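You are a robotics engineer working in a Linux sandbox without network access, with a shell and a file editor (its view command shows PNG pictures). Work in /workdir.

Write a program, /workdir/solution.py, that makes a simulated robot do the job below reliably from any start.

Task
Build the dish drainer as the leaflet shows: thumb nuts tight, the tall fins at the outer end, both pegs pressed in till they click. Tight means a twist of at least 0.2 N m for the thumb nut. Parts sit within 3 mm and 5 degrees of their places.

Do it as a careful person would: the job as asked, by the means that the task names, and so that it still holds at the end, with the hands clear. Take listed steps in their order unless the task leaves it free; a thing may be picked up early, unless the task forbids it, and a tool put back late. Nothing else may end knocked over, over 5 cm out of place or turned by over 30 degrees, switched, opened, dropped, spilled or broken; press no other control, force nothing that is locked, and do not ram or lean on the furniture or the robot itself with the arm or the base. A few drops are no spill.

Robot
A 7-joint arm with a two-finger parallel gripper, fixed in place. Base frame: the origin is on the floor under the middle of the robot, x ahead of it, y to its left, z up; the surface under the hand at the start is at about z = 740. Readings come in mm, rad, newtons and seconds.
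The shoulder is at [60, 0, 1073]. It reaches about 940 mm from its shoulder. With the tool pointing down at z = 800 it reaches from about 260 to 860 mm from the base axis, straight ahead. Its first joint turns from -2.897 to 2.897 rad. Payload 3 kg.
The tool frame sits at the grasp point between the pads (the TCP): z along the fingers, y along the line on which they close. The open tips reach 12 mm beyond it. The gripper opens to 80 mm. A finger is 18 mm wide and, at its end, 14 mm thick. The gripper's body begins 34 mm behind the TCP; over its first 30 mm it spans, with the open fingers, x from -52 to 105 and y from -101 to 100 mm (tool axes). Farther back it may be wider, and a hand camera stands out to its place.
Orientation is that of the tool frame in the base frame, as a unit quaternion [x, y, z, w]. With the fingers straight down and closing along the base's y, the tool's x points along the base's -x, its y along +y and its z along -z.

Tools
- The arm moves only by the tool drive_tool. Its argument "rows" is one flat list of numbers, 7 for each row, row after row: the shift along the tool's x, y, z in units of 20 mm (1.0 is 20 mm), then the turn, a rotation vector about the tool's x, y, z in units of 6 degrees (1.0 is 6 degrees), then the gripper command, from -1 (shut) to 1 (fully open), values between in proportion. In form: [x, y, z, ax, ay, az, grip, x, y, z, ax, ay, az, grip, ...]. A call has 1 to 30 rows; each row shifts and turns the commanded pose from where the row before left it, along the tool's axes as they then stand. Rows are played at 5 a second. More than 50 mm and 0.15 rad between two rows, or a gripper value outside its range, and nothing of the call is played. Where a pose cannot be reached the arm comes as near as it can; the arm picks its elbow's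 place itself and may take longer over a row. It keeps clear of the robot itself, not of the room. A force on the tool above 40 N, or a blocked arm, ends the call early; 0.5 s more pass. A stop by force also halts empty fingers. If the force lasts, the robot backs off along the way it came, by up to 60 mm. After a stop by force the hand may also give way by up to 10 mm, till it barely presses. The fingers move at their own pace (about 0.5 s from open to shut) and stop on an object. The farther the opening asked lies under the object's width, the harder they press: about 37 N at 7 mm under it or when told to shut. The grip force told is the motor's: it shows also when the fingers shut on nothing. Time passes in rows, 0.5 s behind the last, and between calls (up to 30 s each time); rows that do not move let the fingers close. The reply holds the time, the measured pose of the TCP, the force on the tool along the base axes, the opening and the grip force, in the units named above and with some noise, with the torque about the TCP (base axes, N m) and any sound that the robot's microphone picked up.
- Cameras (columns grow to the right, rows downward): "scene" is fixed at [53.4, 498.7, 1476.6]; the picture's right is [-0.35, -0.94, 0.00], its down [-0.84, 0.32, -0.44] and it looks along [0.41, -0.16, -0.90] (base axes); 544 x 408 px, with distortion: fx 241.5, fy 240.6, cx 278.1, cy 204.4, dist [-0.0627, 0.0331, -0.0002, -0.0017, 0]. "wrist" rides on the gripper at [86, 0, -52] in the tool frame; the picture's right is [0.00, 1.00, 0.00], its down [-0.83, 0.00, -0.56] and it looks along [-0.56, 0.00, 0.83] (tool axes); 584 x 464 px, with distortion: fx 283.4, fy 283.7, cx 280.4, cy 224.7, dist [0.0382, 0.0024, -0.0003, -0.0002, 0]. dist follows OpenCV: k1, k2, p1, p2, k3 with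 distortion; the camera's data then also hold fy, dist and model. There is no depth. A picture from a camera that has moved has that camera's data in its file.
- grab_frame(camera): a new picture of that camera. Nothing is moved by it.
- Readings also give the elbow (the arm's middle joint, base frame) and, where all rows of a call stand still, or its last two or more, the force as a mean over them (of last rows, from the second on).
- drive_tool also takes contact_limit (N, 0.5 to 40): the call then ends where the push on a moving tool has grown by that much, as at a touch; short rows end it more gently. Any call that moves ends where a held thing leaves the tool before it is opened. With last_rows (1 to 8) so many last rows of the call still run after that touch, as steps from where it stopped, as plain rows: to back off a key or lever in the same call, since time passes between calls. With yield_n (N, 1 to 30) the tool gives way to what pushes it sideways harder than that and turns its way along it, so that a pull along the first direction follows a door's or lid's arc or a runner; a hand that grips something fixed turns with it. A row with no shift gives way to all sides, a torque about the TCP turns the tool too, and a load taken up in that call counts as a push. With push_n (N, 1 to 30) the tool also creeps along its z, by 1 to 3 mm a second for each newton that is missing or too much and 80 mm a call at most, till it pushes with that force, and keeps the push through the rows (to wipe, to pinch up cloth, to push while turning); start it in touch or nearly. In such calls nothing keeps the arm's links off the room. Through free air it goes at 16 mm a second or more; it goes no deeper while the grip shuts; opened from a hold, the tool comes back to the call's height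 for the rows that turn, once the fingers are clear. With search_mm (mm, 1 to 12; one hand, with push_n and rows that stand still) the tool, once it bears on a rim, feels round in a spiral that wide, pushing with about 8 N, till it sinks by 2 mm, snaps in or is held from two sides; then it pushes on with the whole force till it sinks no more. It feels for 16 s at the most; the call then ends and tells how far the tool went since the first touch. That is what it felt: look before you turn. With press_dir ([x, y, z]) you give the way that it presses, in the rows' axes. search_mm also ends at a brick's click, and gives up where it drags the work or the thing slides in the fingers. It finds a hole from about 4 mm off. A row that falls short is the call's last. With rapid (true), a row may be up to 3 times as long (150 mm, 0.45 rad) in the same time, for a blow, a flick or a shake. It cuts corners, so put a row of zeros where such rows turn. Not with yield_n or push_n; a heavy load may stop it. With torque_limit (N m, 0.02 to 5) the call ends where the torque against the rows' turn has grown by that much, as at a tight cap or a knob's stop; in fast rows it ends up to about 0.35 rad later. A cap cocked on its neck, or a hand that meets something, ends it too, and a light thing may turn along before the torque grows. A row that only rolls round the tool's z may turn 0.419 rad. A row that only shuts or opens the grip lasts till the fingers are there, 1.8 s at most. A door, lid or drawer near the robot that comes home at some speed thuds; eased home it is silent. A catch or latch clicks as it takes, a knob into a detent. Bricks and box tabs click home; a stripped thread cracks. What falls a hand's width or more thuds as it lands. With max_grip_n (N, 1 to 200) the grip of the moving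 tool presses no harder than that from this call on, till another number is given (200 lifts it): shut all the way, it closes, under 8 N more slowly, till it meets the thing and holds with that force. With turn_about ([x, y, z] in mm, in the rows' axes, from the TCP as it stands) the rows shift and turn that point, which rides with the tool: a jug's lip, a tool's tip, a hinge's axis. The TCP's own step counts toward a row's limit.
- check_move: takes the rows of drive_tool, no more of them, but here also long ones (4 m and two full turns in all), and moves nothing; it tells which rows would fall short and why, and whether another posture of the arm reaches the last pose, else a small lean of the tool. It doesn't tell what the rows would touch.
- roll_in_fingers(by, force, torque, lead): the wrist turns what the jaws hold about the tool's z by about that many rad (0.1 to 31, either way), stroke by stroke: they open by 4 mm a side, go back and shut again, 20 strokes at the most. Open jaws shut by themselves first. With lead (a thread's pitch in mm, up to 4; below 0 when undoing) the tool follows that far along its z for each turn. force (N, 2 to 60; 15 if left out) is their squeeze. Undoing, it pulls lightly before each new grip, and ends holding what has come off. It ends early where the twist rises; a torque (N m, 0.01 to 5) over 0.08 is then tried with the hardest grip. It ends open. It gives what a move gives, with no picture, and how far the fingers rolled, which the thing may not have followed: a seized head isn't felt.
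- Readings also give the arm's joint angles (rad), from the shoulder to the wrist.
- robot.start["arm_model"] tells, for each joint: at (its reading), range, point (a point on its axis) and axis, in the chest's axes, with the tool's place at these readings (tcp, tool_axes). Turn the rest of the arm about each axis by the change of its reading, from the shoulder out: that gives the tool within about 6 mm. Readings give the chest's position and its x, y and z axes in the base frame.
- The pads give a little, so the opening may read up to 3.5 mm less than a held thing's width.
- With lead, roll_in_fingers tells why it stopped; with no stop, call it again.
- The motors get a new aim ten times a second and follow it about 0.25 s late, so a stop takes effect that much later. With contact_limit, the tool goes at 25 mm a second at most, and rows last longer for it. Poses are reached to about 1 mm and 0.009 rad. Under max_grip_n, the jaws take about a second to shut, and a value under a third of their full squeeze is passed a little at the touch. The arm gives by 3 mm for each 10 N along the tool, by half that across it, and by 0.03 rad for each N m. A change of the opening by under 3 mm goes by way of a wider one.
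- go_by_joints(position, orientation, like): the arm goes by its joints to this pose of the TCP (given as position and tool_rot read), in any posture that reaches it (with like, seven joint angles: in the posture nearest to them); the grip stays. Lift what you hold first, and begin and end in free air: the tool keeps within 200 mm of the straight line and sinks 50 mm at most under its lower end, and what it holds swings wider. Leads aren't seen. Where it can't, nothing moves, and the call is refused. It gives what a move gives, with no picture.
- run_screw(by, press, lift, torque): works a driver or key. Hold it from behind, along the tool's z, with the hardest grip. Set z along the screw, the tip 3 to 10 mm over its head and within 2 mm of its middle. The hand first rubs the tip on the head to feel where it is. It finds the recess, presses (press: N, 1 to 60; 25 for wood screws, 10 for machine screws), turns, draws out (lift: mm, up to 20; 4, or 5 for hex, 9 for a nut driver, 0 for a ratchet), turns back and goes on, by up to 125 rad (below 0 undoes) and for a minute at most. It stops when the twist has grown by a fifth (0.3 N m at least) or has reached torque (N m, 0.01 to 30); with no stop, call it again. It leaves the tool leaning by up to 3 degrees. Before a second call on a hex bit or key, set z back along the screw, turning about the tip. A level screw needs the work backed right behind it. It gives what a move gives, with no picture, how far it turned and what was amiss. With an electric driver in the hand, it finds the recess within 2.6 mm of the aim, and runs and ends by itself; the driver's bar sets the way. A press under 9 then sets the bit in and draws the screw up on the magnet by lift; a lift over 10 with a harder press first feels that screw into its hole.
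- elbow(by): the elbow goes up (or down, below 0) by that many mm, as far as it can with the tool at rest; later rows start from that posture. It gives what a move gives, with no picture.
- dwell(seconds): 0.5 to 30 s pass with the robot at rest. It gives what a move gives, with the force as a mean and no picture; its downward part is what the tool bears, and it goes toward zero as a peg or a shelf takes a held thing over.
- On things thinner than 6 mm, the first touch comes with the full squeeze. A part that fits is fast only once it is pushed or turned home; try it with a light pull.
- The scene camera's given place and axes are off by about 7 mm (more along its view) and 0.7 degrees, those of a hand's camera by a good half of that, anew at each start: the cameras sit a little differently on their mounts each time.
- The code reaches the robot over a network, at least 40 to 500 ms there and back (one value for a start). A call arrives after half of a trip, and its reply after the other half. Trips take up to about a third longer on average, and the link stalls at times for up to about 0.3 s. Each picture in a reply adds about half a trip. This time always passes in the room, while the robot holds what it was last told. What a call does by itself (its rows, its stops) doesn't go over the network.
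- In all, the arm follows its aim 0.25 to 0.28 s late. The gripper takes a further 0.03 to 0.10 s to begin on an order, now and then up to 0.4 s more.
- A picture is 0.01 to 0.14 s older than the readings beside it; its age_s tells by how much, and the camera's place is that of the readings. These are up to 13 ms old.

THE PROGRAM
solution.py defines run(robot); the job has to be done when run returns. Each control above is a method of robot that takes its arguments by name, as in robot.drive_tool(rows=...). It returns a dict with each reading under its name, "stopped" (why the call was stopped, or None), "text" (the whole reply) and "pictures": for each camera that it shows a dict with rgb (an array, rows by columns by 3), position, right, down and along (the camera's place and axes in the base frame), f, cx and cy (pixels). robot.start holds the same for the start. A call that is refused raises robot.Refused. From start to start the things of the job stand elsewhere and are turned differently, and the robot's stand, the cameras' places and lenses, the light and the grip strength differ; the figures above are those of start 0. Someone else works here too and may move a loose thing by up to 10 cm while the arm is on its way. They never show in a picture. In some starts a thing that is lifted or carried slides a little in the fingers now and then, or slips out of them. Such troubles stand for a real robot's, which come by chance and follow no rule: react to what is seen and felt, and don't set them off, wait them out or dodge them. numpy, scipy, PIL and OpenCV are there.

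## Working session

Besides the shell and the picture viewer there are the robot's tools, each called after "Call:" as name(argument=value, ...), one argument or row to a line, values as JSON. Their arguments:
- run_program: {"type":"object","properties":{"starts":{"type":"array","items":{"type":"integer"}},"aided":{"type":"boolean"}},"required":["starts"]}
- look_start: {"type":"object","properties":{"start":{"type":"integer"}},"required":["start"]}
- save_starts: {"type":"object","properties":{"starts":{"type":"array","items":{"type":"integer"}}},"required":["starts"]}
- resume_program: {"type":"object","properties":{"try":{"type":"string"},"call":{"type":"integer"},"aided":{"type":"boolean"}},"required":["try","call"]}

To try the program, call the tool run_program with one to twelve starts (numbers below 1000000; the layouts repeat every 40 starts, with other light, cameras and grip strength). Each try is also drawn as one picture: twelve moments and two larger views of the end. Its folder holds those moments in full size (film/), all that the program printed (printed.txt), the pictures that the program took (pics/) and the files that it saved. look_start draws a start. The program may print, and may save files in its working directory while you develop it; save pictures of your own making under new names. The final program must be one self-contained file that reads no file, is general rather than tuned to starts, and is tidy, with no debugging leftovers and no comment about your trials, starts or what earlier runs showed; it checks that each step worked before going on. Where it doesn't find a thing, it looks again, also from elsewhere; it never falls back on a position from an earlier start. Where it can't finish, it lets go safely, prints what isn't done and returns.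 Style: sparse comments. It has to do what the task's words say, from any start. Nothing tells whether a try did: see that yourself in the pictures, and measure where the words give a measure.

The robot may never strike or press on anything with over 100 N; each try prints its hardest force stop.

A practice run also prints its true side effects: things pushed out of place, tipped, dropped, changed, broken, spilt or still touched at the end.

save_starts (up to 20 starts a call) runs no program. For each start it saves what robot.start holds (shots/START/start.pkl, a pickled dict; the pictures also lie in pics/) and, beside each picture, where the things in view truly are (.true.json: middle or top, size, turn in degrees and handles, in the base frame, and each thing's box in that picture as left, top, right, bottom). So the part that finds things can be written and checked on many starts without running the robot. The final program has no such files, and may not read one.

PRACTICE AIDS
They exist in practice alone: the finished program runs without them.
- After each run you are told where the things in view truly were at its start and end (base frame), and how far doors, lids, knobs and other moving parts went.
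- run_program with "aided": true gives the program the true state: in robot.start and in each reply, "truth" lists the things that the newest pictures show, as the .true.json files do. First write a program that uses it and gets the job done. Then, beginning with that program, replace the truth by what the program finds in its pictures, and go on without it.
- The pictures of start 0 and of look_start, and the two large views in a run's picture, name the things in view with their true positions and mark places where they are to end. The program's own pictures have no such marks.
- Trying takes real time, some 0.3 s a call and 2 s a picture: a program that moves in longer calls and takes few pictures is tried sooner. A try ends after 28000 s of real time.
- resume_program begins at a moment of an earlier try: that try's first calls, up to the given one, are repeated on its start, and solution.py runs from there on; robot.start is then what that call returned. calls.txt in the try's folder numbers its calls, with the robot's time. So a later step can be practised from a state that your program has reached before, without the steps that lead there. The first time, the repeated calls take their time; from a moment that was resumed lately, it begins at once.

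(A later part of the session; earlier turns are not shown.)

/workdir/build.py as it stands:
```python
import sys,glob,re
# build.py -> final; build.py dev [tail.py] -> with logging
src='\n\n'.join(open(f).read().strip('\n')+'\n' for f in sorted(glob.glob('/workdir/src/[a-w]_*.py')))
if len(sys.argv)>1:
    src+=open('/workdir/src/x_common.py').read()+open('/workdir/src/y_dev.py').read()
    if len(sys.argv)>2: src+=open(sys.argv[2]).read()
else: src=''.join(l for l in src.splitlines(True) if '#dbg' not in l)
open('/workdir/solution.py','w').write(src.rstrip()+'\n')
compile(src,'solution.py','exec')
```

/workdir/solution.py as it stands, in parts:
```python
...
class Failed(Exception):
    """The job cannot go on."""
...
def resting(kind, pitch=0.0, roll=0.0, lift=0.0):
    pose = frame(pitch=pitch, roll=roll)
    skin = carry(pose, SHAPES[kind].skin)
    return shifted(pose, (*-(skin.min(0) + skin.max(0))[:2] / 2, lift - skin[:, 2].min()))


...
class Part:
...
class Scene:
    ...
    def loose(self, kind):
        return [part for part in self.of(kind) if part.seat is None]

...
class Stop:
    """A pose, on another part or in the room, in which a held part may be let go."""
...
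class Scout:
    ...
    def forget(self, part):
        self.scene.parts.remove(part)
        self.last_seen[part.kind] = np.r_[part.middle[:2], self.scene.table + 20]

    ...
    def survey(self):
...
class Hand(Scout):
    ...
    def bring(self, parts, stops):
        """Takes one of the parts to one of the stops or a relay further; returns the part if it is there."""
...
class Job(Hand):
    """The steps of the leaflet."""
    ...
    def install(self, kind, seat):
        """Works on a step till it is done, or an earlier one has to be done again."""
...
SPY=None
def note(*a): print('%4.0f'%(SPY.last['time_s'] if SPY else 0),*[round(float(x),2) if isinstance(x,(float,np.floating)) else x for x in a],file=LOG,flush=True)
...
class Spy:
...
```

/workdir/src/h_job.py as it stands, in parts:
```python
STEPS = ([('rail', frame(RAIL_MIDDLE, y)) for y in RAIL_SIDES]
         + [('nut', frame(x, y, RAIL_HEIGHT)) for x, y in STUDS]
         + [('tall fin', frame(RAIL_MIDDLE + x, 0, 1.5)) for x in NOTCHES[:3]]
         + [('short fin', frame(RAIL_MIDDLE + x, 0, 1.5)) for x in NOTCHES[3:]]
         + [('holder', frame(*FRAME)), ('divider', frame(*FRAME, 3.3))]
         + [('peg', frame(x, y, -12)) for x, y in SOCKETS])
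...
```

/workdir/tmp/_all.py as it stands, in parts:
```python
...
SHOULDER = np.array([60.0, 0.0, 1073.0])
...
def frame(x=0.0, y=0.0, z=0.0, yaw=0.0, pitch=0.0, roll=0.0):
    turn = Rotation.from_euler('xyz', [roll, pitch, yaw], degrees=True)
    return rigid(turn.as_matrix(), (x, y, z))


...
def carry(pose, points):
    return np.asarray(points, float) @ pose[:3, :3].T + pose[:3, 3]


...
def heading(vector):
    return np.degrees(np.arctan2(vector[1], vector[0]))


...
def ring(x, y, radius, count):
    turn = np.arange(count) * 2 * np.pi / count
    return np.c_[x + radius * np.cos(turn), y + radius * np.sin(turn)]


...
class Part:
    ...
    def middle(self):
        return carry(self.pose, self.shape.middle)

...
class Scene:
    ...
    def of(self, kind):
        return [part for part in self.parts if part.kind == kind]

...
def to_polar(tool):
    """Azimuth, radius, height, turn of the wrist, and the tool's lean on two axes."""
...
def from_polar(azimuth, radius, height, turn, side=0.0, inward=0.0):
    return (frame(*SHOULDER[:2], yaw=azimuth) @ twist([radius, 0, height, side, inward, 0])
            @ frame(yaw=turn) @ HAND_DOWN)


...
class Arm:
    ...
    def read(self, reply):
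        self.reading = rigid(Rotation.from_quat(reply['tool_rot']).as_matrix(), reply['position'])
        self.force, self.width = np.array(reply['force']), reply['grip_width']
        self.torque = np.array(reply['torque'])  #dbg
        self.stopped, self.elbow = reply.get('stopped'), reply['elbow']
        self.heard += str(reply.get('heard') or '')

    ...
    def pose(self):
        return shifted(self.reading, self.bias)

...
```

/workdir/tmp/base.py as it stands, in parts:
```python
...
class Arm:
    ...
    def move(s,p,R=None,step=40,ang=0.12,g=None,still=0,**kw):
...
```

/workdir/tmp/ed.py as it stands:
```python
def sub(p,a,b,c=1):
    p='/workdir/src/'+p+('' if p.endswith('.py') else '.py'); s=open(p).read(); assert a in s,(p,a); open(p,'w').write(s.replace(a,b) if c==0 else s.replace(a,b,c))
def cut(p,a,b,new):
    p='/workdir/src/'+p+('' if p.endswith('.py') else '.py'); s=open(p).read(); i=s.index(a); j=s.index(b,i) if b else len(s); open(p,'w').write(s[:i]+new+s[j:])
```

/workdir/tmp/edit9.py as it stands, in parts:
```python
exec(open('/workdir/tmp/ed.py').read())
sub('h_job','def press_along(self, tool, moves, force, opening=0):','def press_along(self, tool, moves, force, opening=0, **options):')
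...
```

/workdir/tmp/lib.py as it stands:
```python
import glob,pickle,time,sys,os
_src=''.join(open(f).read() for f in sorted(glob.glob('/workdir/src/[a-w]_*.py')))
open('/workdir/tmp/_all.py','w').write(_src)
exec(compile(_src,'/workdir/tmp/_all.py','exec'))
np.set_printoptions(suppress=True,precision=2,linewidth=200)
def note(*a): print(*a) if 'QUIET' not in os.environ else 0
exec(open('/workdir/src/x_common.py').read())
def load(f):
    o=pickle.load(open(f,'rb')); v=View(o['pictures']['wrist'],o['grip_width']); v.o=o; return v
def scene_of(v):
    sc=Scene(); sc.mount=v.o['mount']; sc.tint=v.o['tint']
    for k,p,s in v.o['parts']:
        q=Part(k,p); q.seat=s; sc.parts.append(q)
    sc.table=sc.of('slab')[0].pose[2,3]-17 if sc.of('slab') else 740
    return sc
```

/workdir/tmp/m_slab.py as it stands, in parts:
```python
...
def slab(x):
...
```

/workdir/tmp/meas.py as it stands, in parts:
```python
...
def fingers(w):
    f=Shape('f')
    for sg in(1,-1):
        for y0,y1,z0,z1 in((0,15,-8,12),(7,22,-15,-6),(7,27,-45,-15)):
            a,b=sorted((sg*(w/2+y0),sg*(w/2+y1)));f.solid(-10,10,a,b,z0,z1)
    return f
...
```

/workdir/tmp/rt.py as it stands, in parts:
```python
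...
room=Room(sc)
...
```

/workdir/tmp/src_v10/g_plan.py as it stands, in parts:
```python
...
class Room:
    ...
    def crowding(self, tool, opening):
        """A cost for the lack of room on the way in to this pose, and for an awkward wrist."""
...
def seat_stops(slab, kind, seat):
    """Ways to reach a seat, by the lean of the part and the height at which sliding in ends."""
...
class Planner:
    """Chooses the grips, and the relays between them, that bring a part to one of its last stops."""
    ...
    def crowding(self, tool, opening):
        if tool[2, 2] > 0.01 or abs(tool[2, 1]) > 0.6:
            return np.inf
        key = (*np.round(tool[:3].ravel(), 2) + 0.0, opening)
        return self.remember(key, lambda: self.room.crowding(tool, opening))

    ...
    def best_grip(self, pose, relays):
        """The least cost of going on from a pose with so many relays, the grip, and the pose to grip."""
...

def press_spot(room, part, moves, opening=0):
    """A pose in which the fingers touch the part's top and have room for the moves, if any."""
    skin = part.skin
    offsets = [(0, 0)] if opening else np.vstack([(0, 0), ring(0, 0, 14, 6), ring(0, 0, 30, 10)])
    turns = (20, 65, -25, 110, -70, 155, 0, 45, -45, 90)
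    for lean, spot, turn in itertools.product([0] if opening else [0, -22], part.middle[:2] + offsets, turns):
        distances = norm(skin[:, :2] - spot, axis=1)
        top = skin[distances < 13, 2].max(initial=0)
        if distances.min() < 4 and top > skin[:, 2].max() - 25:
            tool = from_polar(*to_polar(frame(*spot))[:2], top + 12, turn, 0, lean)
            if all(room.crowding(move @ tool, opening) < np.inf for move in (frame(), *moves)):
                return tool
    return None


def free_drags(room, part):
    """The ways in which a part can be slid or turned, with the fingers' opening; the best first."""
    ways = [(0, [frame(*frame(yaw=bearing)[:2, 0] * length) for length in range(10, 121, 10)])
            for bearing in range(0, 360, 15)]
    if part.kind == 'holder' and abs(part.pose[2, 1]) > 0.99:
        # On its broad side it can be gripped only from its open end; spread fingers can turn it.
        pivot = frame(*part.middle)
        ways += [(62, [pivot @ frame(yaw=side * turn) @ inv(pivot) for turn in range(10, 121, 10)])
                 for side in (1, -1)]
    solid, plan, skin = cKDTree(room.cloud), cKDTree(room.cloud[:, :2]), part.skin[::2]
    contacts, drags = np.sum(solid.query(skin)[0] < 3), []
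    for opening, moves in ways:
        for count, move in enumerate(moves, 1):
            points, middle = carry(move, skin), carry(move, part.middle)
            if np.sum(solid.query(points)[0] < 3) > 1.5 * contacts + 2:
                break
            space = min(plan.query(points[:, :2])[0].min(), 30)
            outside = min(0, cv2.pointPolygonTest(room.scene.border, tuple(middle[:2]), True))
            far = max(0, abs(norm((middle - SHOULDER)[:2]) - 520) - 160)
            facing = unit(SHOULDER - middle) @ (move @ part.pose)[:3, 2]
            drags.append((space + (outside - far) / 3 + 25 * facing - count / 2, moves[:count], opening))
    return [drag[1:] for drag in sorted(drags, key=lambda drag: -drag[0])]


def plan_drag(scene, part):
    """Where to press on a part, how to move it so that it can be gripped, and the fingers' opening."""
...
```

View /workdir/tmp/o.png

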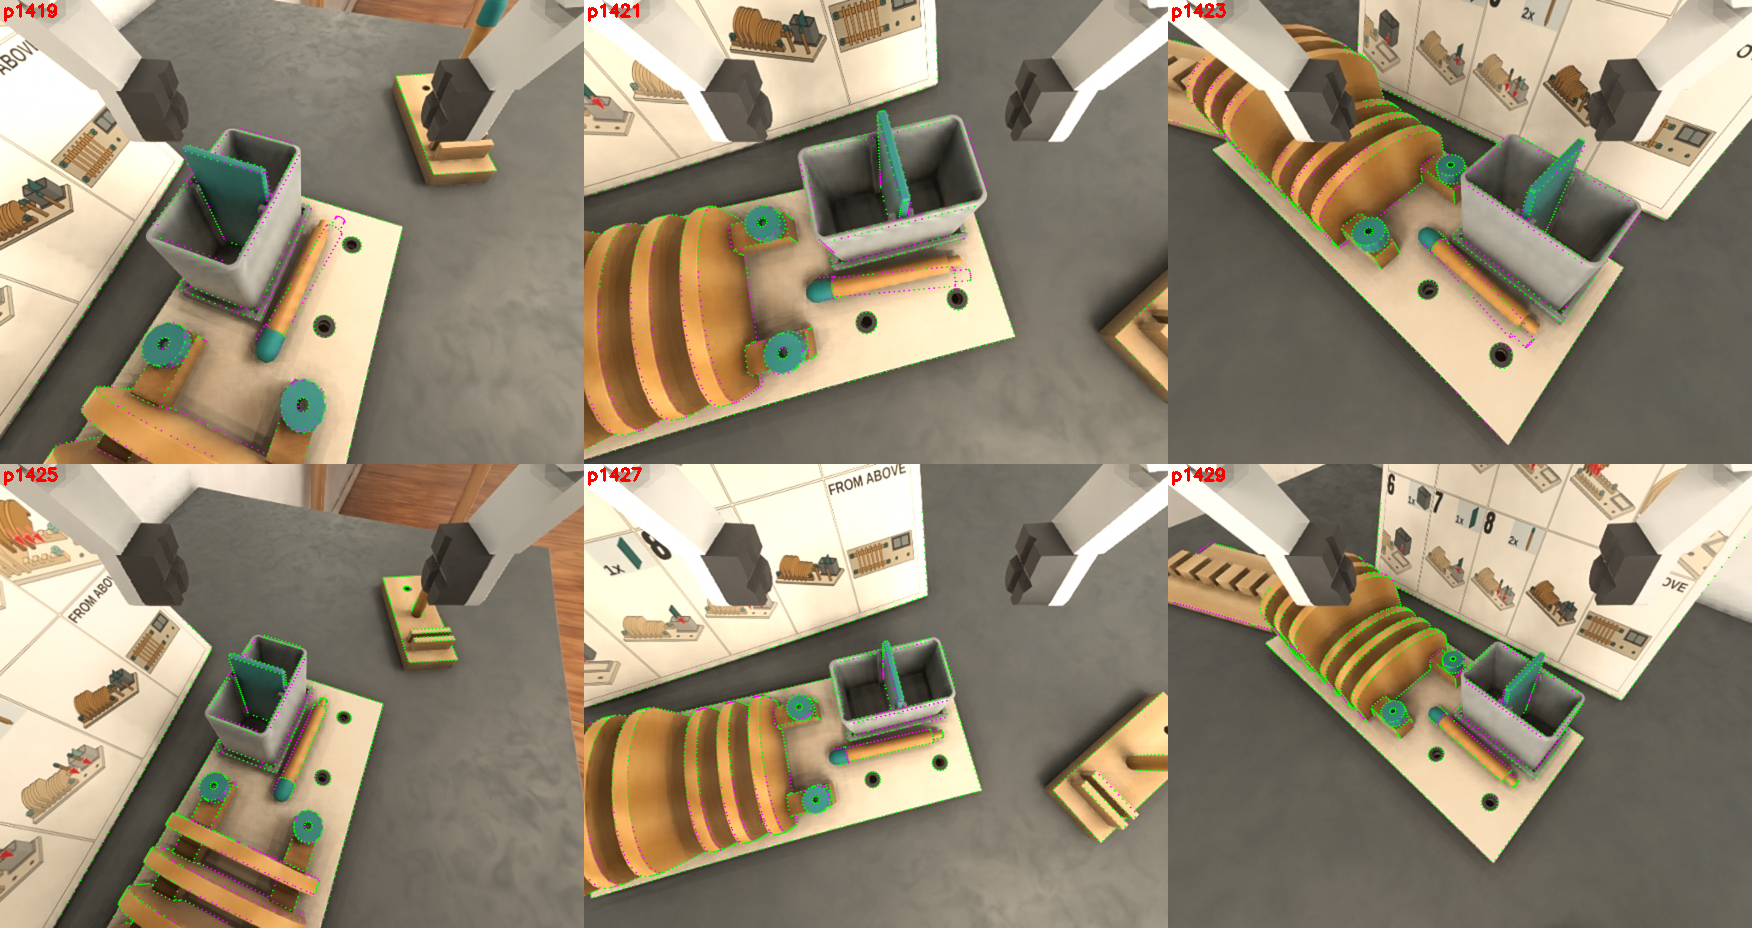

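```bash
cd /workdir; cat src/e_later.py
```

```text
class Clues:
    """The edges and the colours in some pictures that the known parts do not account for."""

    def __init__(self, scene, views, colours):
        self.views, self.cameras, self.maps = views, [], []
        for view in views:
            camera, free = inv(view.tool @ scene.mount), view.free(scene.mount)
            edges, fresh = free.copy(), {colour: np.ones_like(free) for colour in colours}
            for part in scene.parts:
                for pixel in scene.outline(part, view)[1]:
                    cv2.circle(edges, tuple(map(round, pixel)), 3, 0, -1)
                skin = carry(camera, part.skin)
                hull = view.pixels(skin[view.covers(skin)]).astype(np.int32)
                for colour in colours:
                    if len(hull) and (part.shape.colour == colour or part.kind == 'leaflet'):
                        cv2.fillConvexPoly(fresh[colour], cv2.convexHull(hull), 0.7)
            shades = [(scene.shade(view.rgb, colour) * fresh[colour] - 0.5) * free for colour in colours]
            self.maps.append(np.dstack([view.field * edges[..., None], *shades]).astype(np.float32))
            self.cameras.append(camera.astype(np.float32))

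    def match(self, poses, marks, blur):
        """How well the marks of a part fit in each of the poses."""
        points, tangents, layers = np.float32(marks[:, :3].T), np.float32(marks[:, 3:6].T), marks[:, 6]
        painted, merit = np.flatnonzero(layers), np.zeros(len(poses))
        for view, camera, image in zip(self.views, self.cameras, self.maps):
            image = cv2.GaussianBlur(image, (0, 0), blur)
            image[..., :2] *= np.hypot(blur, 1.8) / 2
            for first in range(0, len(poses), 2000):
                local = camera @ np.float32(poses[first:first + 2000])
                at, way = local[:, :3, :3] @ points + local[:, :3, 3:], local[:, :3, :3] @ tangents
                found = sample(image, view.pixels(at.transpose(0, 2, 1)))
                dx, dy = (way[:, i] - at[:, i] * way[:, 2] / np.maximum(at[:, 2], 1) for i in (0, 1))
                edge = found[..., 0] * (dy * dy - dx * dx) - found[..., 1] * 2 * dx * dy
                edge = np.minimum(edge / (dx * dx + dy * dy + 0.1), 0.8)[:, layers == 0]
                colour = found[:, painted, layers[painted].astype(int)]
                merit[first:first + 2000] += edge.mean(1) + 0.5 * colour.mean(1)
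        return merit / len(self.views)


def marks_of(shape, rest, colours, random):
    """Points that show from above, each with the direction of its edge or the layer of its colour."""
    eye = carry(inv(rest), 5000 * UP)
    groups = [(*shape.edges(eye), 0, 44)]
    for layer, colour in enumerate(colours, 2):
        points = shape.skin[shape.paint == colour]
        groups.append((points, 0 * points, layer, 14))
    marks = []
    for points, tangents, layer, count in groups:
        seen = ~shape.hides(points + 1.5 * unit(eye), eye, -0.3) & (abs(tangents @ rest[2, :3]) < 0.9)
        marks.append(random.permutation(np.c_[points, tangents, np.full(len(points), layer)][seen])[:count])
    return np.vstack(marks)


def twists(sixes):
    poses = np.tile(np.eye(4), (len(sixes), 1, 1))
    poses[:, :3, :3] = Rotation.from_rotvec(sixes[:, 3:], degrees=True).as_matrix()
    poses[:, :3, 3] = sixes[:, :3]
    return poses


def scatter(scene, shape, rest, centre, reach, random):
    """Random poses around the centre in which a part lies on the table or on other things."""
    count = int(np.clip(3 * reach ** 2, 12000, 120000))
    lean = random.normal(0, 18, (count, 2)) * (random.random((count, 1)) < 0.6)
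    place = centre[:2] + random.uniform(-reach, reach, (count, 2))
    poses = (twists(np.c_[place, np.zeros((count, 3)), random.uniform(0, 360, count)])
             @ twists(np.c_[np.zeros((count, 3)), lean, np.zeros(count)]) @ rest)
    ground = np.full((400, 400), scene.table)

    def cells(points):
        return tuple(np.moveaxis(((points[..., :2] - centre[:2]) / 5 + 200).astype(int).clip(0, 399), -1, 0))

    for part in scene.parts:
        np.maximum.at(ground, cells(part.skin), part.skin[:, 2])
    points = random.permutation(shape.skin)[:40] @ poses[:, :3, :3].transpose(0, 2, 1) + poses[:, None, :3, 3]
    lifts = np.sort(ground[cells(points)] - points[..., 2], axis=1)
    poses[:, 2, 3] += lifts[np.arange(count), random.choice([-1, -1, -3, -10], count)].clip(
        scene.table - points[..., 2].min(1))
    return poses


def unlike(poses, merit, shape, count):
    """The best poses, at most one of each bunch of similar ones."""
    order = np.argsort(-merit)[:50 * count]
    middles = poses[order, :3, :3] @ shape.middle + poses[order, :3, 3]
    keys = np.c_[middles[:, :2] / 16, 1.4 * poses[order, :3, 2]].round()
    return poses[order[np.sort(np.unique(keys, axis=0, return_index=True)[1])[:count]]]


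def climb(clues, poses, shape, marks, table, random):
    """Improves each pose by ever smaller random changes; returns the poses and their merits."""
    middle, points = frame(*shape.middle), random.permutation(shape.skin)[:60]
    levers = [norm(np.cross(marks[:, :3] - middle[:3, 3], axis), axis=1).mean() for axis in np.eye(3)]
    scale = np.r_[1, 1, 1, np.minimum(np.degrees(1 / np.array(levers)), 3)]
    for size in np.geomspace(5, 0.7, 16):
        changes = random.normal(0, size, (len(poses), 28, 6)) * (random.random((len(poses), 28, 6)) < 0.5)
        changes[:, 0] = 0
        moves = middle @ twists(changes.reshape(-1, 6) * scale) @ inv(middle)
        trials = np.repeat(poses, 28, axis=0) @ moves
        sunk = table - 3 - trials[:, 2, 3] - (trials[:, 2, :3] @ points.T).min(1)
        merit = (clues.match(trials, marks, size) - 0.02 * sunk.clip(0)).reshape(-1, 28)
        poses = trials[28 * np.arange(len(poses)) + merit.argmax(1)]
    return poses, merit.max(1)


def straighten(scene, part):
    """Levels a part that all but lies flat, and turns a round one so that its y axis is level."""
    axis = part.pose[:3, 2]
    if part.kind in ROUND:
        level = unit(cross(UP, axis + 1e-6))
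        part.pose = rigid(np.c_[cross(level, axis), level, axis], part.pose[:3, 3])
    up = part.pose[2, :3] * (abs(part.pose[2, :3]) == abs(part.pose[2, :3]).max())
    up = part.pose[:3, :3] @ unit(up)
    pivot = frame(*part.middle)
    pose = pivot @ twist(np.r_[0, 0, 0, unit(cross(up, UP)) * angle(up, UP)]) @ inv(pivot) @ part.pose
    skin = carry(pose, part.shape.skin)
    if norm(skin - part.skin, axis=1).max() < 1.8:
        height = skin[:, 2].min() - scene.table
        part.pose = shifted(pose, -height * (height < 2.5) * UP)


def spot_fallen(scene, views, kind, centre, reach, guesses=()):
    """The best match for a part that may lie anyhow, and how well it is seen."""
    shape, random = SHAPES[kind], np.random.default_rng(len(views) + reach)
    colours = sorted(set(shape.paint) - {'any'})
    clues = Clues(scene, views, colours)
    best, most = (None, 0.0), 0.0
    for pitch, roll in RESTS[kind]:
        if min(pitch, roll) < 0:
            continue
        rest = resting(kind, pitch, roll)
        marks = marks_of(shape, rest, colours, random)
        poses = scatter(scene, shape, rest, centre, reach, random)
        poses = unlike(poses, clues.match(poses, marks, 5.0), shape, 100)
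        poses = unlike(*climb(clues, poses, shape, marks, scene.table, random), shape, 5)
        for pose in [*poses, *(guess for guess in guesses if abs(guess[2, :3] @ rest[2, :3]) > 0.7)]:
            part = Part(kind, pose)
            scene.fit(part, views, frame(*part.middle), (4, 4, 4, 6, 6, 6), (5, 4, 3, 2, 2))
            if part.skin[:, 2].min() < scene.table - 4 or scene.overlaps(part):
                continue
            if kind == 'holder' and scene.is_reversed(part, views):
                part.pose = part.pose @ frame(z=82, roll=180)
            likeness = scene.likeness(part, views)
            merit = likeness * (0.3 + clues.match(part.pose[None], marks, 1.5)[0])
            note('   guess', kind, pitch, roll, part.middle.round(), part.pose[2, :3].round(2) * 10, '%.2f %.2f' % (likeness, merit)) if 'V' in globals() else 0  #dbg
            if merit > most:
                best, most = (part, likeness), merit
    if best[0]:
        straighten(scene, best[0])
        note('  fallen', kind, best[0].middle.round(), 'up', best[0].pose[2, :3].round(2) * 10, '%.2f %.2f' % (best[1], most))  #dbg
    return best
```

```bash
cd /workdir; python3 - <<'E'
exec(open('/workdir/tmp/ed.py').read())
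sub('g_plan', """    ways = [(0, [frame(*frame(yaw=bearing)[:2, 0] * length) for length in range(10, 121, 10)])
            for bearing in range(0, 360, 15)]
""", """    reaches = dict.fromkeys(range(0, 360, 15), 120)
    if part.kind == 'peg':
        # Sideways, a peg soon rolls out from under the fingers.
        along = heading(part.pose[:3, 2])
        reaches = {along: 120, along + 90: 20, along + 180: 120, along + 270: 20}
    ways = [(0, [frame(*frame(yaw=bearing)[:2, 0] * length) for length in range(10, reach + 1, 10)])
            for bearing, reach in reaches.items()]
""")
cut('g_plan', "def press_spot(", "def free_drags(", '''def press_spot(room, part, moves, opening=0):
    """A pose in which the fingers touch the part's top and have room for the moves, if any."""
    skin, axis = part.skin, part.pose[:3, 2]
    offsets = np.vstack([(0, 0), ring(0, 0, 14, 6), ring(0, 0, 30, 10)])
    turns = [20, 65, -25, 110, -70, 155, 0, 45, -45, 90]
    leans = [(0, 0), (0, -12), (0, -22), (20, -20), (-20, -20), (0, -35)]
    if opening:
        offsets, leans = offsets[:1], leans[:1]
    if part.kind == 'peg' and abs(axis[2]) < 0.5:
        offsets = np.outer((0, 20, -20, 40, -40), axis[:2])
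        turns.insert(0, (heading(axis) - heading(part.middle - SHOULDER)) % 180 - 90)
    for lean, spot, turn in itertools.product(leans, part.middle[:2] + offsets, turns):
        distances = norm(skin[:, :2] - spot, axis=1)
        top = skin[distances < 13, 2].max(initial=0)
        if distances.min() < 4 and top > skin[:, 2].max() - 25:
            tool = from_polar(*to_polar(frame(*spot))[:2], top - 6, turn, *lean) @ frame(z=-18)
            if all(room.crowding(move @ tool, opening) < np.inf for move in (frame(), *moves)):
                return tool
    return None


''')
E
cat tmp/ed.py; grep -n "def free_drags" -B3 -A3 src/g_plan.py | head -20
cat > tmp/t1.py <<'E'
exec(open('/workdir/tmp/lib.py').read())
v=load('runs/042_start228/p1429.pkl'); sc=scene_of(v)
v0=load(sorted(glob.glob('runs/042_start228/p*.pkl'))[12]); s0=scene_of(v0)
sc.border=cv2.convexHull(np.float32(np.vstack([p.skin[:,:2] for p in s0.parts])))
peg=[p for p in sc.of('peg') if abs(p.pose[2,2])<0.5][0]; slab=sc.of('slab')[0]
t=time.time(); tool,move,op=plan_drag(sc,peg); print(time.time()-t, to_polar(tool), move[:3,3], carry(inv(slab.pose),carry(move,peg.middle)), slab.shape.high)
peg.pose=move@peg.pose
P=Planner(sc,peg,seat_stops(slab,'peg',STEPS[-2][1]))
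for r in range(3):
    c,g,p=P.best_grip(peg.pose,r); print(r,c,g and g.pose[:3,3],time.time()-t)
    if g: break
E
OMP_NUM_THREADS=1 python3 tmp/t1.py
```

```text
def sub(p,a,b,c=1):
    p='/workdir/src/'+p+('' if p.endswith('.py') else '.py'); s=open(p).read(); assert a in s,(p,a); open(p,'w').write(s.replace(a,b) if c==0 else s.replace(a,b,c))
def cut(p,a,b,new):
    p='/workdir/src/'+p+('' if p.endswith('.py') else '.py'); s=open(p).read(); i=s.index(a); j=s.index(b,i) if b else len(s); open(p,'w').write(s[:i]+new+s[j:])
336-    return None
337-
338-
339:def free_drags(room, part):
340-    """The ways in which a part can be slid or turned, with the fingers' opening; the best first."""
341-    reaches = dict.fromkeys(range(0, 360, 15), 120)
342-    if part.kind == 'peg':
8.995365858078003 [ 26.41 617.76 782.72  20.56  20.19 -19.8 ] [ 45.92 -52.83   0.  ] [177.47 -12.56   8.54] [195.  80.  33.]
0 inf None 9.959628582000732
1 14.462317886400587 [-6.63  0.   32.1 ] 15.34291124343872
```

```bash
cd /workdir; cat > tmp/peg_tail.py <<'E'

# practice only: lays a peg on the slab beside the holder, to exercise the recovery
def _run(robot):
    robot=Spy(robot); job=Job(robot); job.survey(); sc=job.scene; rng=np.random.default_rng()
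    for kind,seat in STEPS[:12]:
        q=Part(kind,job.slab.pose@seat); q.seat=seat; sc.parts.append(q)
    Job.inspect=lambda self: None
    _measure=Job.measure
    def measure(self,base,view):
        return _measure(self,base,view)
    for step in STEPS[12:14]: job.install(*step)
    peg=sc.loose('peg')[0]
    x,y,a=rng.uniform(90,120),rng.uniform(-22,-8),rng.uniform(-8,8)
    stops=[Stop(None,job.slab.pose@frame(x,y,h,a+b)@resting('peg',90),0,h/4) for h in (6,20,35,50,70) for b in (0,180)]
    while not job.bring([peg],stops): pass
    job.forget(peg); note('TEST laid',peg.middle)
    _attempt=Job.attempt
    def attempt(self,*a):
        if SPY.last['time_s']>850: raise Failed('test over')
        return _attempt(self,*a)
    Job.attempt=attempt
    for step in STEPS[14:]: job.install(*step)
    print('pegs in')
E
python3 build.py dev tmp/peg_tail.py; tail -c 1500 solution.py | head -20
```

```text
elf); r=self.arm.robot; n=r.n
    o={**r.last,**r.reply,'mount':self.scene.mount,'tint':self.scene.tint,'parts':[(p.kind,p.pose,p.seat) for p in self.scene.parts],'held':self.scene.parts.index(self.held) if self.held else None}
    pickle.dump(o,open('p%04d.pkl'%n,'wb')); note('  [p%04d]'%n)
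    return v
Hand.look=look
_run=run
def run(robot):
    try: _run(robot)
    except Exception: note(traceback.format_exc()); print(traceback.format_exc()[-600:])
    note('END')

# practice only: lays a peg on the slab beside the holder, to exercise the recovery
def _run(robot):
    robot=Spy(robot); job=Job(robot); job.survey(); sc=job.scene; rng=np.random.default_rng()
    for kind,seat in STEPS[:12]:
        q=Part(kind,job.slab.pose@seat); q.seat=seat; sc.parts.append(q)
    Job.inspect=lambda self: None
    _measure=Job.measure
    def measure(self,base,view):
        return _measure(self,base,view)
```

Call:
run_program(
  starts=[228,230,231,235,224,226],
  aided=true,
)

```text
start 228: the program ran to its end; ended at 558 s after 247 calls; force stops 0; side effects: none; picture: runs/043_start228/film.png
truly, at the start (base frame, mm): drainer slab middle [539.0, 387.0, 765.0], turned -48.0 degrees; notched rail middle [316.0, 320.0, 751.0], turned -2.0 degrees; notched rail middle [485.0, 153.0, 751.0], turned -20.0 degrees; tall plate fin middle [197.0, 651.0, 795.0], turned -25.0 degrees; tall plate fin middle [289.0, 608.0, 795.0], turned -25.0 degrees; tall plate fin middle [320.0, 593.0, 795.0], turned -25.0 degrees; short plate fin middle [228.0, 636.0, 779.0], turned -25.0 degrees; short plate fin middle [259.0, 622.0, 779.0], turned -25.0 degrees; short plate fin middle [351.0, 579.0, 779.0], turned -25.0 degrees; cutlery holder middle [839.0, 211.0, 781.0], turned -52.0 degrees; cutlery divider middle [660.0, 81.0, 809.0], turned -23.0 degrees; thumb nut middle [152.0, 409.0, 748.0], turned -56.0 degrees; thumb nut middle [160.0, 506.0, 748.0], turned 158.0 degrees; thumb nut middle [576.0, -14.0, 748.0], turned -169.0 degrees; thumb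 nut middle [706.0, -114.0, 748.0], turned 6.0 degrees; drying peg middle [712.0, 59.0, 808.0], turned 157.0 degrees
truly, at the end (base frame, mm): drainer slab middle [540.0, 387.0, 765.0], turned -48.0 degrees; notched rail middle [316.0, 320.0, 751.0], turned -2.0 degrees; notched rail middle [485.0, 153.0, 751.0], turned -20.0 degrees; tall plate fin middle [197.0, 651.0, 795.0], turned -25.0 degrees; tall plate fin middle [289.0, 608.0, 795.0], turned -25.0 degrees; tall plate fin middle [320.0, 593.0, 795.0], turned -25.0 degrees; short plate fin middle [228.0, 636.0, 779.0], turned -25.0 degrees; short plate fin middle [259.0, 622.0, 779.0], turned -25.0 degrees; short plate fin middle [351.0, 579.0, 779.0], turned -25.0 degrees; cutlery holder middle [651.0, 319.0, 798.0], turned 132.0 degrees; cutlery divider middle [651.0, 319.0, 812.0], turned -48.0 degrees; thumb nut middle [152.0, 409.0, 748.0], turned -56.0 degrees; thumb nut middle [160.0, 506.0, 748.0], turned 158.0 degrees; drying peg middle [566.0, 296.0, 808.0], turned 169.0 degrees; drying peg middle [616.0, 240.0, 807.0], turned 177.0 degrees; peg holder middle [712.0, 59.0, 758.0], turned -23.0 degrees
pegs in

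start 230: the program ran to its end; ended at 771 s after 152 calls; force stops 0; side effects: none; picture: runs/043_start230/film.png
truly, at the start (base frame, mm): drainer slab middle [535.0, 458.0, 765.0], turned -46.0 degrees; notched rail middle [314.0, 362.0, 751.0], turned -44.0 degrees; notched rail middle [465.0, 329.0, 751.0], turned -35.0 degrees; tall plate fin middle [268.0, 772.0, 795.0], turned -39.0 degrees; tall plate fin middle [347.0, 708.0, 795.0], turned -39.0 degrees; tall plate fin middle [374.0, 686.0, 795.0], turned -39.0 degrees; short plate fin middle [295.0, 751.0, 779.0], turned -39.0 degrees; short plate fin middle [321.0, 729.0, 779.0], turned -39.0 degrees; short plate fin middle [400.0, 665.0, 779.0], turned -39.0 degrees; cutlery holder middle [870.0, 298.0, 781.0], turned -39.0 degrees; cutlery divider middle [758.0, 224.0, 809.0], turned -28.0 degrees; thumb nut middle [276.0, 487.0, 748.0], turned 30.0 degrees; thumb nut middle [185.0, 604.0, 748.0], turned 143.0 degrees; thumb nut middle [561.0, 128.0, 748.0], turned -62.0 degrees; thumb nut middle [698.0, 38.0, 748.0], turned -145.0 degrees; drying peg middle [807.0, 198.0, 808.0], turned 152.0 degrees
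truly, at the end (base frame, mm): drainer slab middle [535.0, 458.0, 765.0], turned -46.0 degrees; notched rail middle [314.0, 362.0, 751.0], turned -44.0 degrees; notched rail middle [465.0, 329.0, 751.0], turned -35.0 degrees; tall plate fin middle [268.0, 772.0, 795.0], turned -39.0 degrees; tall plate fin middle [347.0, 708.0, 795.0], turned -39.0 degrees; tall plate fin middle [374.0, 686.0, 795.0], turned -39.0 degrees; short plate fin middle [295.0, 751.0, 779.0], turned -39.0 degrees; short plate fin middle [321.0, 729.0, 779.0], turned -39.0 degrees; short plate fin middle [400.0, 665.0, 779.0], turned -39.0 degrees; cutlery holder middle [962.0, 265.0, 781.0], turned -38.0 degrees; cutlery divider middle [758.0, 224.0, 809.0], turned -28.0 degrees; thumb nut middle [276.0, 487.0, 748.0], turned 30.0 degrees; thumb nut middle [185.0, 604.0, 748.0], turned 143.0 degrees; thumb nut middle [561.0, 128.0, 748.0], turned -62.0 degrees; thumb nut middle [698.0, 38.0, 748.0], turned -145.0 degrees; drying peg middle [807.0, 198.0, 808.0], turned 152.0 degrees
Trying again: something has been moved.
Trying again: no way was found to pick up the holder.
Trying again: no way was found to pick up the holder.
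Trying again: no way was found to pick up the holder.
Trying again: no way was found to pick up the holder.
Trying again: no way was found to pick up the holder.
Trying again: no way was found to pick up the holder.
Trying again: no way was found to pick up the holder.
Trying again: no way was found to pick up the holder.
Trying again: no way was found to pick up the holder.
Trying again: no way was found to pick up the holder.
Trying again: no way was found to pick up the holder.
Trying again: no way was found to pick up the holder.
Trying again: no way was found to pick up the holder.
Trying again: no way was found to pick up the holder.
Trying again: no way was found to pick up the holder.
Trying again: no way was found to pick up the holder.
Trying again: no way was found to pick up the holder.
Trying again: no way was found to pick up the holder.
Trying again: no way was found to pick up the holder.
Traceback (most recent call last):
  File "solution.py", line 2337, in run
    try: _run(robot)
         ~~~~^^^^^^^
  File "solution.py", line 2350, in _run
    for step in STEPS[12:14]: job.install(*step)
                              ~~~~~~~~~~~^^^^^^^
  File "solution.py", line 2253, in install
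    raise Failed(f'the {kind} could not be put in its place')
<run_path>.Failed: the holder could not be put in its place

start 231: the program ran to its end; ended at 198 s after 85 calls; force stops 0; side effects: none; picture: runs/043_start231/film.png
truly, at the start (base frame, mm): drainer slab middle [609.0, 146.0, 765.0], turned -93.0 degrees; notched rail middle [372.0, 297.0, 751.0], turned 92.0 degrees; notched rail middle [380.0, 55.0, 751.0], turned 61.0 degrees; tall plate fin middle [566.0, 595.0, 795.0], turned -84.0 degrees; tall plate fin middle [576.0, 494.0, 795.0], turned -84.0 degrees; tall plate fin middle [580.0, 460.0, 795.0], turned -84.0 degrees; short plate fin middle [569.0, 561.0, 779.0], turned -84.0 degrees; short plate fin middle [573.0, 527.0, 779.0], turned -84.0 degrees; short plate fin middle [583.0, 426.0, 779.0], turned -84.0 degrees; cutlery holder middle [706.0, -272.0, 781.0], turned -47.0 degrees; cutlery divider middle [560.0, -179.0, 809.0], turned -124.0 degrees; thumb nut middle [470.0, 326.0, 748.0], turned 0.0 degrees; thumb nut middle [458.0, 496.0, 748.0], turned 126.0 degrees; thumb nut middle [396.0, -96.0, 748.0], turned -73.0 degrees; thumb nut middle [336.0, -111.0, 748.0], turned 44.0 degrees; drying peg middle [529.0, -226.0, 808.0], turned 56.0 degrees
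truly, at the end (base frame, mm): drainer slab middle [609.0, 146.0, 765.0], turned -93.0 degrees; notched rail middle [372.0, 297.0, 751.0], turned 92.0 degrees; notched rail middle [380.0, 55.0, 751.0], turned 61.0 degrees; tall plate fin middle [566.0, 595.0, 795.0], turned -84.0 degrees; tall plate fin middle [576.0, 494.0, 795.0], turned -84.0 degrees; tall plate fin middle [580.0, 460.0, 795.0], turned -84.0 degrees; short plate fin middle [569.0, 561.0, 779.0], turned -84.0 degrees; short plate fin middle [573.0, 527.0, 779.0], turned -84.0 degrees; short plate fin middle [583.0, 426.0, 779.0], turned -84.0 degrees; cutlery holder middle [639.0, 19.0, 798.0], turned 87.0 degrees; cutlery divider middle [638.0, 19.0, 812.0], turned -93.0 degrees; thumb nut middle [470.0, 326.0, 748.0], turned 0.0 degrees; thumb nut middle [458.0, 496.0, 748.0], turned 126.0 degrees; thumb nut middle [396.0, -96.0, 748.0], turned -73.0 degrees; thumb nut middle [336.0, -111.0, 748.0], turned 44.0 degrees; drying peg middle [523.0, -235.0, 808.0], turned 88.0 degrees
Trying again: the divider slipped out of the fingers.
Traceback (most recent call last):
  File "solution.py", line 2337, in run
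    try: _run(robot)
         ~~~~^^^^^^^
  File "solution.py", line 2354, in _run
    while not job.bring([peg],stops): pass
              ~~~~~~~~~^^^^^^^^^^^^^
  File "solution.py", line 2086, in bring
    raise NoWay(f'no way was found to pick up the {parts[0].kind}')
<run_path>.NoWay: no way was found to pick up the peg

start 235: the program ran to its end; ended at 155 s after 67 calls; force stops 0; side effects: none; picture: runs/043_start235/film.png
truly, at the start (base frame, mm): drainer slab middle [588.0, 138.0, 765.0], turned -92.0 degrees; notched rail middle [348.0, 134.0, 751.0], turned 100.0 degrees; notched rail middle [454.0, 193.0, 751.0], turned 91.0 degrees; tall plate fin middle [579.0, 574.0, 795.0], turned -74.0 degrees; tall plate fin middle [607.0, 476.0, 795.0], turned -74.0 degrees; tall plate fin middle [616.0, 444.0, 795.0], turned -74.0 degrees; short plate fin middle [588.0, 542.0, 779.0], turned -74.0 degrees; short plate fin middle [598.0, 509.0, 779.0], turned -74.0 degrees; short plate fin middle [625.0, 411.0, 779.0], turned -74.0 degrees; cutlery holder middle [726.0, -286.0, 781.0], turned 112.0 degrees; cutlery divider middle [520.0, -157.0, 809.0], turned -102.0 degrees; thumb nut middle [418.0, -3.0, 748.0], turned 52.0 degrees; thumb nut middle [386.0, -255.0, 748.0], turned 137.0 degrees; drying peg middle [508.0, -212.0, 808.0], turned 78.0 degrees; drying peg middle [497.0, -267.0, 808.0], turned 78.0 degrees; peg holder middle [508.0, -212.0, 758.0], turned -102.0 degrees
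truly, at the end (base frame, mm): drainer slab middle [588.0, 138.0, 765.0], turned -92.0 degrees; notched rail middle [348.0, 134.0, 751.0], turned 100.0 degrees; notched rail middle [454.0, 193.0, 751.0], turned 91.0 degrees; tall plate fin middle [579.0, 574.0, 795.0], turned -74.0 degrees; tall plate fin middle [607.0, 476.0, 795.0], turned -74.0 degrees; short plate fin middle [588.0, 542.0, 779.0], turned -74.0 degrees; short plate fin middle [598.0, 509.0, 779.0], turned -74.0 degrees; cutlery holder middle [622.0, 11.0, 798.0], turned -92.0 degrees; cutlery divider middle [621.0, 12.0, 812.0], turned -92.0 degrees; thumb nut middle [378.0, 450.0, 748.0], turned 149.0 degrees; thumb nut middle [353.0, 516.0, 748.0], turned -117.0 degrees; thumb nut middle [418.0, -3.0, 748.0], turned 52.0 degrees; thumb nut middle [386.0, -255.0, 748.0], turned 137.0 degrees; drying peg middle [508.0, -212.0, 808.0], turned 78.0 degrees; drying peg middle [497.0, -267.0, 808.0], turned 78.0 degrees; peg holder middle [508.0, -212.0, 758.0], turned -102.0 degrees
Traceback (most recent call last):
  File "solution.py", line 2337, in run
    try: _run(robot)
         ~~~~^^^^^^^
  File "solution.py", line 2354, in _run
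    while not job.bring([peg],stops): pass
              ~~~~~~~~~^^^^^^^^^^^^^
  File "solution.py", line 2083, in bring
    self.pick(part, grip)
    ~~~~~~~~~^^^^^^^^^^^^
  File "solution.py", line 1867, in pick
    tool = self.aim_at(part, grip)
  File "solution.py", line 1853, in aim_at
    raise Setback('something has been moved')
<run_path>.Setback: something has been moved

start 224: the program ran to its end; ended at 1056 s after 429 calls; force stops 0; side effects: none; picture: runs/043_start224/film.png
truly, at the start (base frame, mm): drainer slab middle [449.0, 421.0, 765.0], turned -45.0 degrees; notched rail middle [269.0, 368.0, 751.0], turned -49.0 degrees; notched rail middle [620.0, 273.0, 751.0], turned -133.0 degrees; tall plate fin middle [152.0, 769.0, 795.0], turned -46.0 degrees; tall plate fin middle [223.0, 696.0, 795.0], turned -46.0 degrees; tall plate fin middle [246.0, 672.0, 795.0], turned -46.0 degrees; short plate fin middle [175.0, 745.0, 779.0], turned -46.0 degrees; short plate fin middle [199.0, 721.0, 779.0], turned -46.0 degrees; short plate fin middle [270.0, 647.0, 779.0], turned -46.0 degrees; cutlery holder middle [822.0, 186.0, 781.0], turned -23.0 degrees; cutlery divider middle [645.0, 200.0, 809.0], turned -44.0 degrees; thumb nut middle [185.0, 508.0, 748.0], turned -37.0 degrees; thumb nut middle [493.0, 163.0, 748.0], turned -150.0 degrees; thumb nut middle [759.0, -6.0, 748.0], turned -131.0 degrees; drying peg middle [685.0, 162.0, 808.0], turned 136.0 degrees; drying peg middle [726.0, 123.0, 808.0], turned 136.0 degrees
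truly, at the end (base frame, mm): drainer slab middle [449.0, 421.0, 765.0], turned -45.0 degrees; notched rail middle [269.0, 368.0, 751.0], turned -49.0 degrees; notched rail middle [620.0, 273.0, 751.0], turned -133.0 degrees; tall plate fin middle [152.0, 769.0, 795.0], turned -46.0 degrees; tall plate fin middle [223.0, 696.0, 795.0], turned -46.0 degrees; tall plate fin middle [246.0, 672.0, 795.0], turned -46.0 degrees; short plate fin middle [175.0, 745.0, 779.0], turned -46.0 degrees; short plate fin middle [199.0, 721.0, 779.0], turned -46.0 degrees; short plate fin middle [270.0, 647.0, 779.0], turned -46.0 degrees; cutlery holder middle [564.0, 360.0, 798.0], turned 135.0 degrees; cutlery divider middle [564.0, 360.0, 812.0], turned -45.0 degrees; thumb nut middle [185.0, 508.0, 748.0], turned -37.0 degrees; thumb nut middle [58.0, 512.0, 748.0], turned 159.0 degrees; thumb nut middle [493.0, 163.0, 748.0], turned -150.0 degrees; thumb nut middle [759.0, -6.0, 748.0], turned -131.0 degrees; drying peg middle [548.0, 312.0, 765.0], turned -132.0 degrees
Traceback (most recent call last):
  File "solution.py", line 2337, in run
    try: _run(robot)
         ~~~~^^^^^^^
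  File "solution.py", line 2361, in _run
    for step in STEPS[14:]: job.install(*step)
                            ~~~~~~~~~~~^^^^^^^
  File "solution.py", line 2246, in install
    self.attempt(kind, seat)
    ~~~~~~~~~~~~^^^^^^^^^^^^
  File "solution.py", line 2358, in attempt
    if SPY.last['time_s']>850: raise Failed('test over')
                               ^^^^^^^^^^^^^^^^^^^^^^^^^
<run_path>.Failed: test over

start 226: the program ran to its end; ended at 1117 s after 385 calls; force stops 0; side effects: none; picture: runs/043_start226/film.png
truly, at the start (base frame, mm): drainer slab middle [414.0, 458.0, 765.0], turned -49.0 degrees; notched rail middle [218.0, 418.0, 751.0], turned 144.0 degrees; notched rail middle [394.0, 210.0, 751.0], turned -51.0 degrees; tall plate fin middle [148.0, 786.0, 795.0], turned -38.0 degrees; tall plate fin middle [229.0, 723.0, 795.0], turned -38.0 degrees; tall plate fin middle [256.0, 703.0, 795.0], turned -38.0 degrees; short plate fin middle [175.0, 765.0, 779.0], turned -38.0 degrees; short plate fin middle [202.0, 744.0, 779.0], turned -38.0 degrees; short plate fin middle [283.0, 682.0, 779.0], turned -38.0 degrees; cutlery holder middle [800.0, 243.0, 781.0], turned -163.0 degrees; cutlery divider middle [554.0, 209.0, 809.0], turned -45.0 degrees; thumb nut middle [186.0, 592.0, 748.0], turned 97.0 degrees; thumb nut middle [-13.0, 664.0, 748.0], turned -168.0 degrees; thumb nut middle [501.0, 80.0, 748.0], turned -9.0 degrees; thumb nut middle [544.0, 108.0, 748.0], turned -70.0 degrees; drying peg middle [594.0, 170.0, 808.0], turned 135.0 degrees
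truly, at the end (base frame, mm): drainer slab middle [414.0, 458.0, 765.0], turned -49.0 degrees; notched rail middle [218.0, 418.0, 751.0], turned 144.0 degrees; notched rail middle [394.0, 210.0, 751.0], turned -51.0 degrees; tall plate fin middle [148.0, 786.0, 795.0], turned -38.0 degrees; tall plate fin middle [229.0, 723.0, 795.0], turned -38.0 degrees; tall plate fin middle [256.0, 703.0, 795.0], turned -38.0 degrees; short plate fin middle [175.0, 765.0, 779.0], turned -38.0 degrees; short plate fin middle [202.0, 744.0, 779.0], turned -38.0 degrees; short plate fin middle [283.0, 682.0, 779.0], turned -38.0 degrees; cutlery holder middle [525.0, 388.0, 798.0], turned -49.0 degrees; cutlery divider middle [525.0, 388.0, 812.0], turned -49.0 degrees; thumb nut middle [186.0, 592.0, 748.0], turned 97.0 degrees; thumb nut middle [-13.0, 664.0, 748.0], turned -168.0 degrees; drying peg middle [507.0, 314.0, 765.0], turned 73.0 degrees; drying peg middle [634.0, 130.0, 808.0], turned 135.0 degrees; peg holder middle [594.0, 170.0, 758.0], turned -45.0 degrees
Traceback (most recent call last):
  File "solution.py", line 2337, in run
    try: _run(robot)
         ~~~~^^^^^^^
  File "solution.py", line 2361, in _run
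    for step in STEPS[14:]: job.install(*step)
                            ~~~~~~~~~~~^^^^^^^
  File "solution.py", line 2246, in install
    self.attempt(kind, seat)
    ~~~~~~~~~~~~^^^^^^^^^^^^
  File "solution.py", line 2358, in attempt
    if SPY.last['time_s']>850: raise Failed('test over')
                               ^^^^^^^^^^^^^^^^^^^^^^^^^
<run_path>.Failed: test over
```

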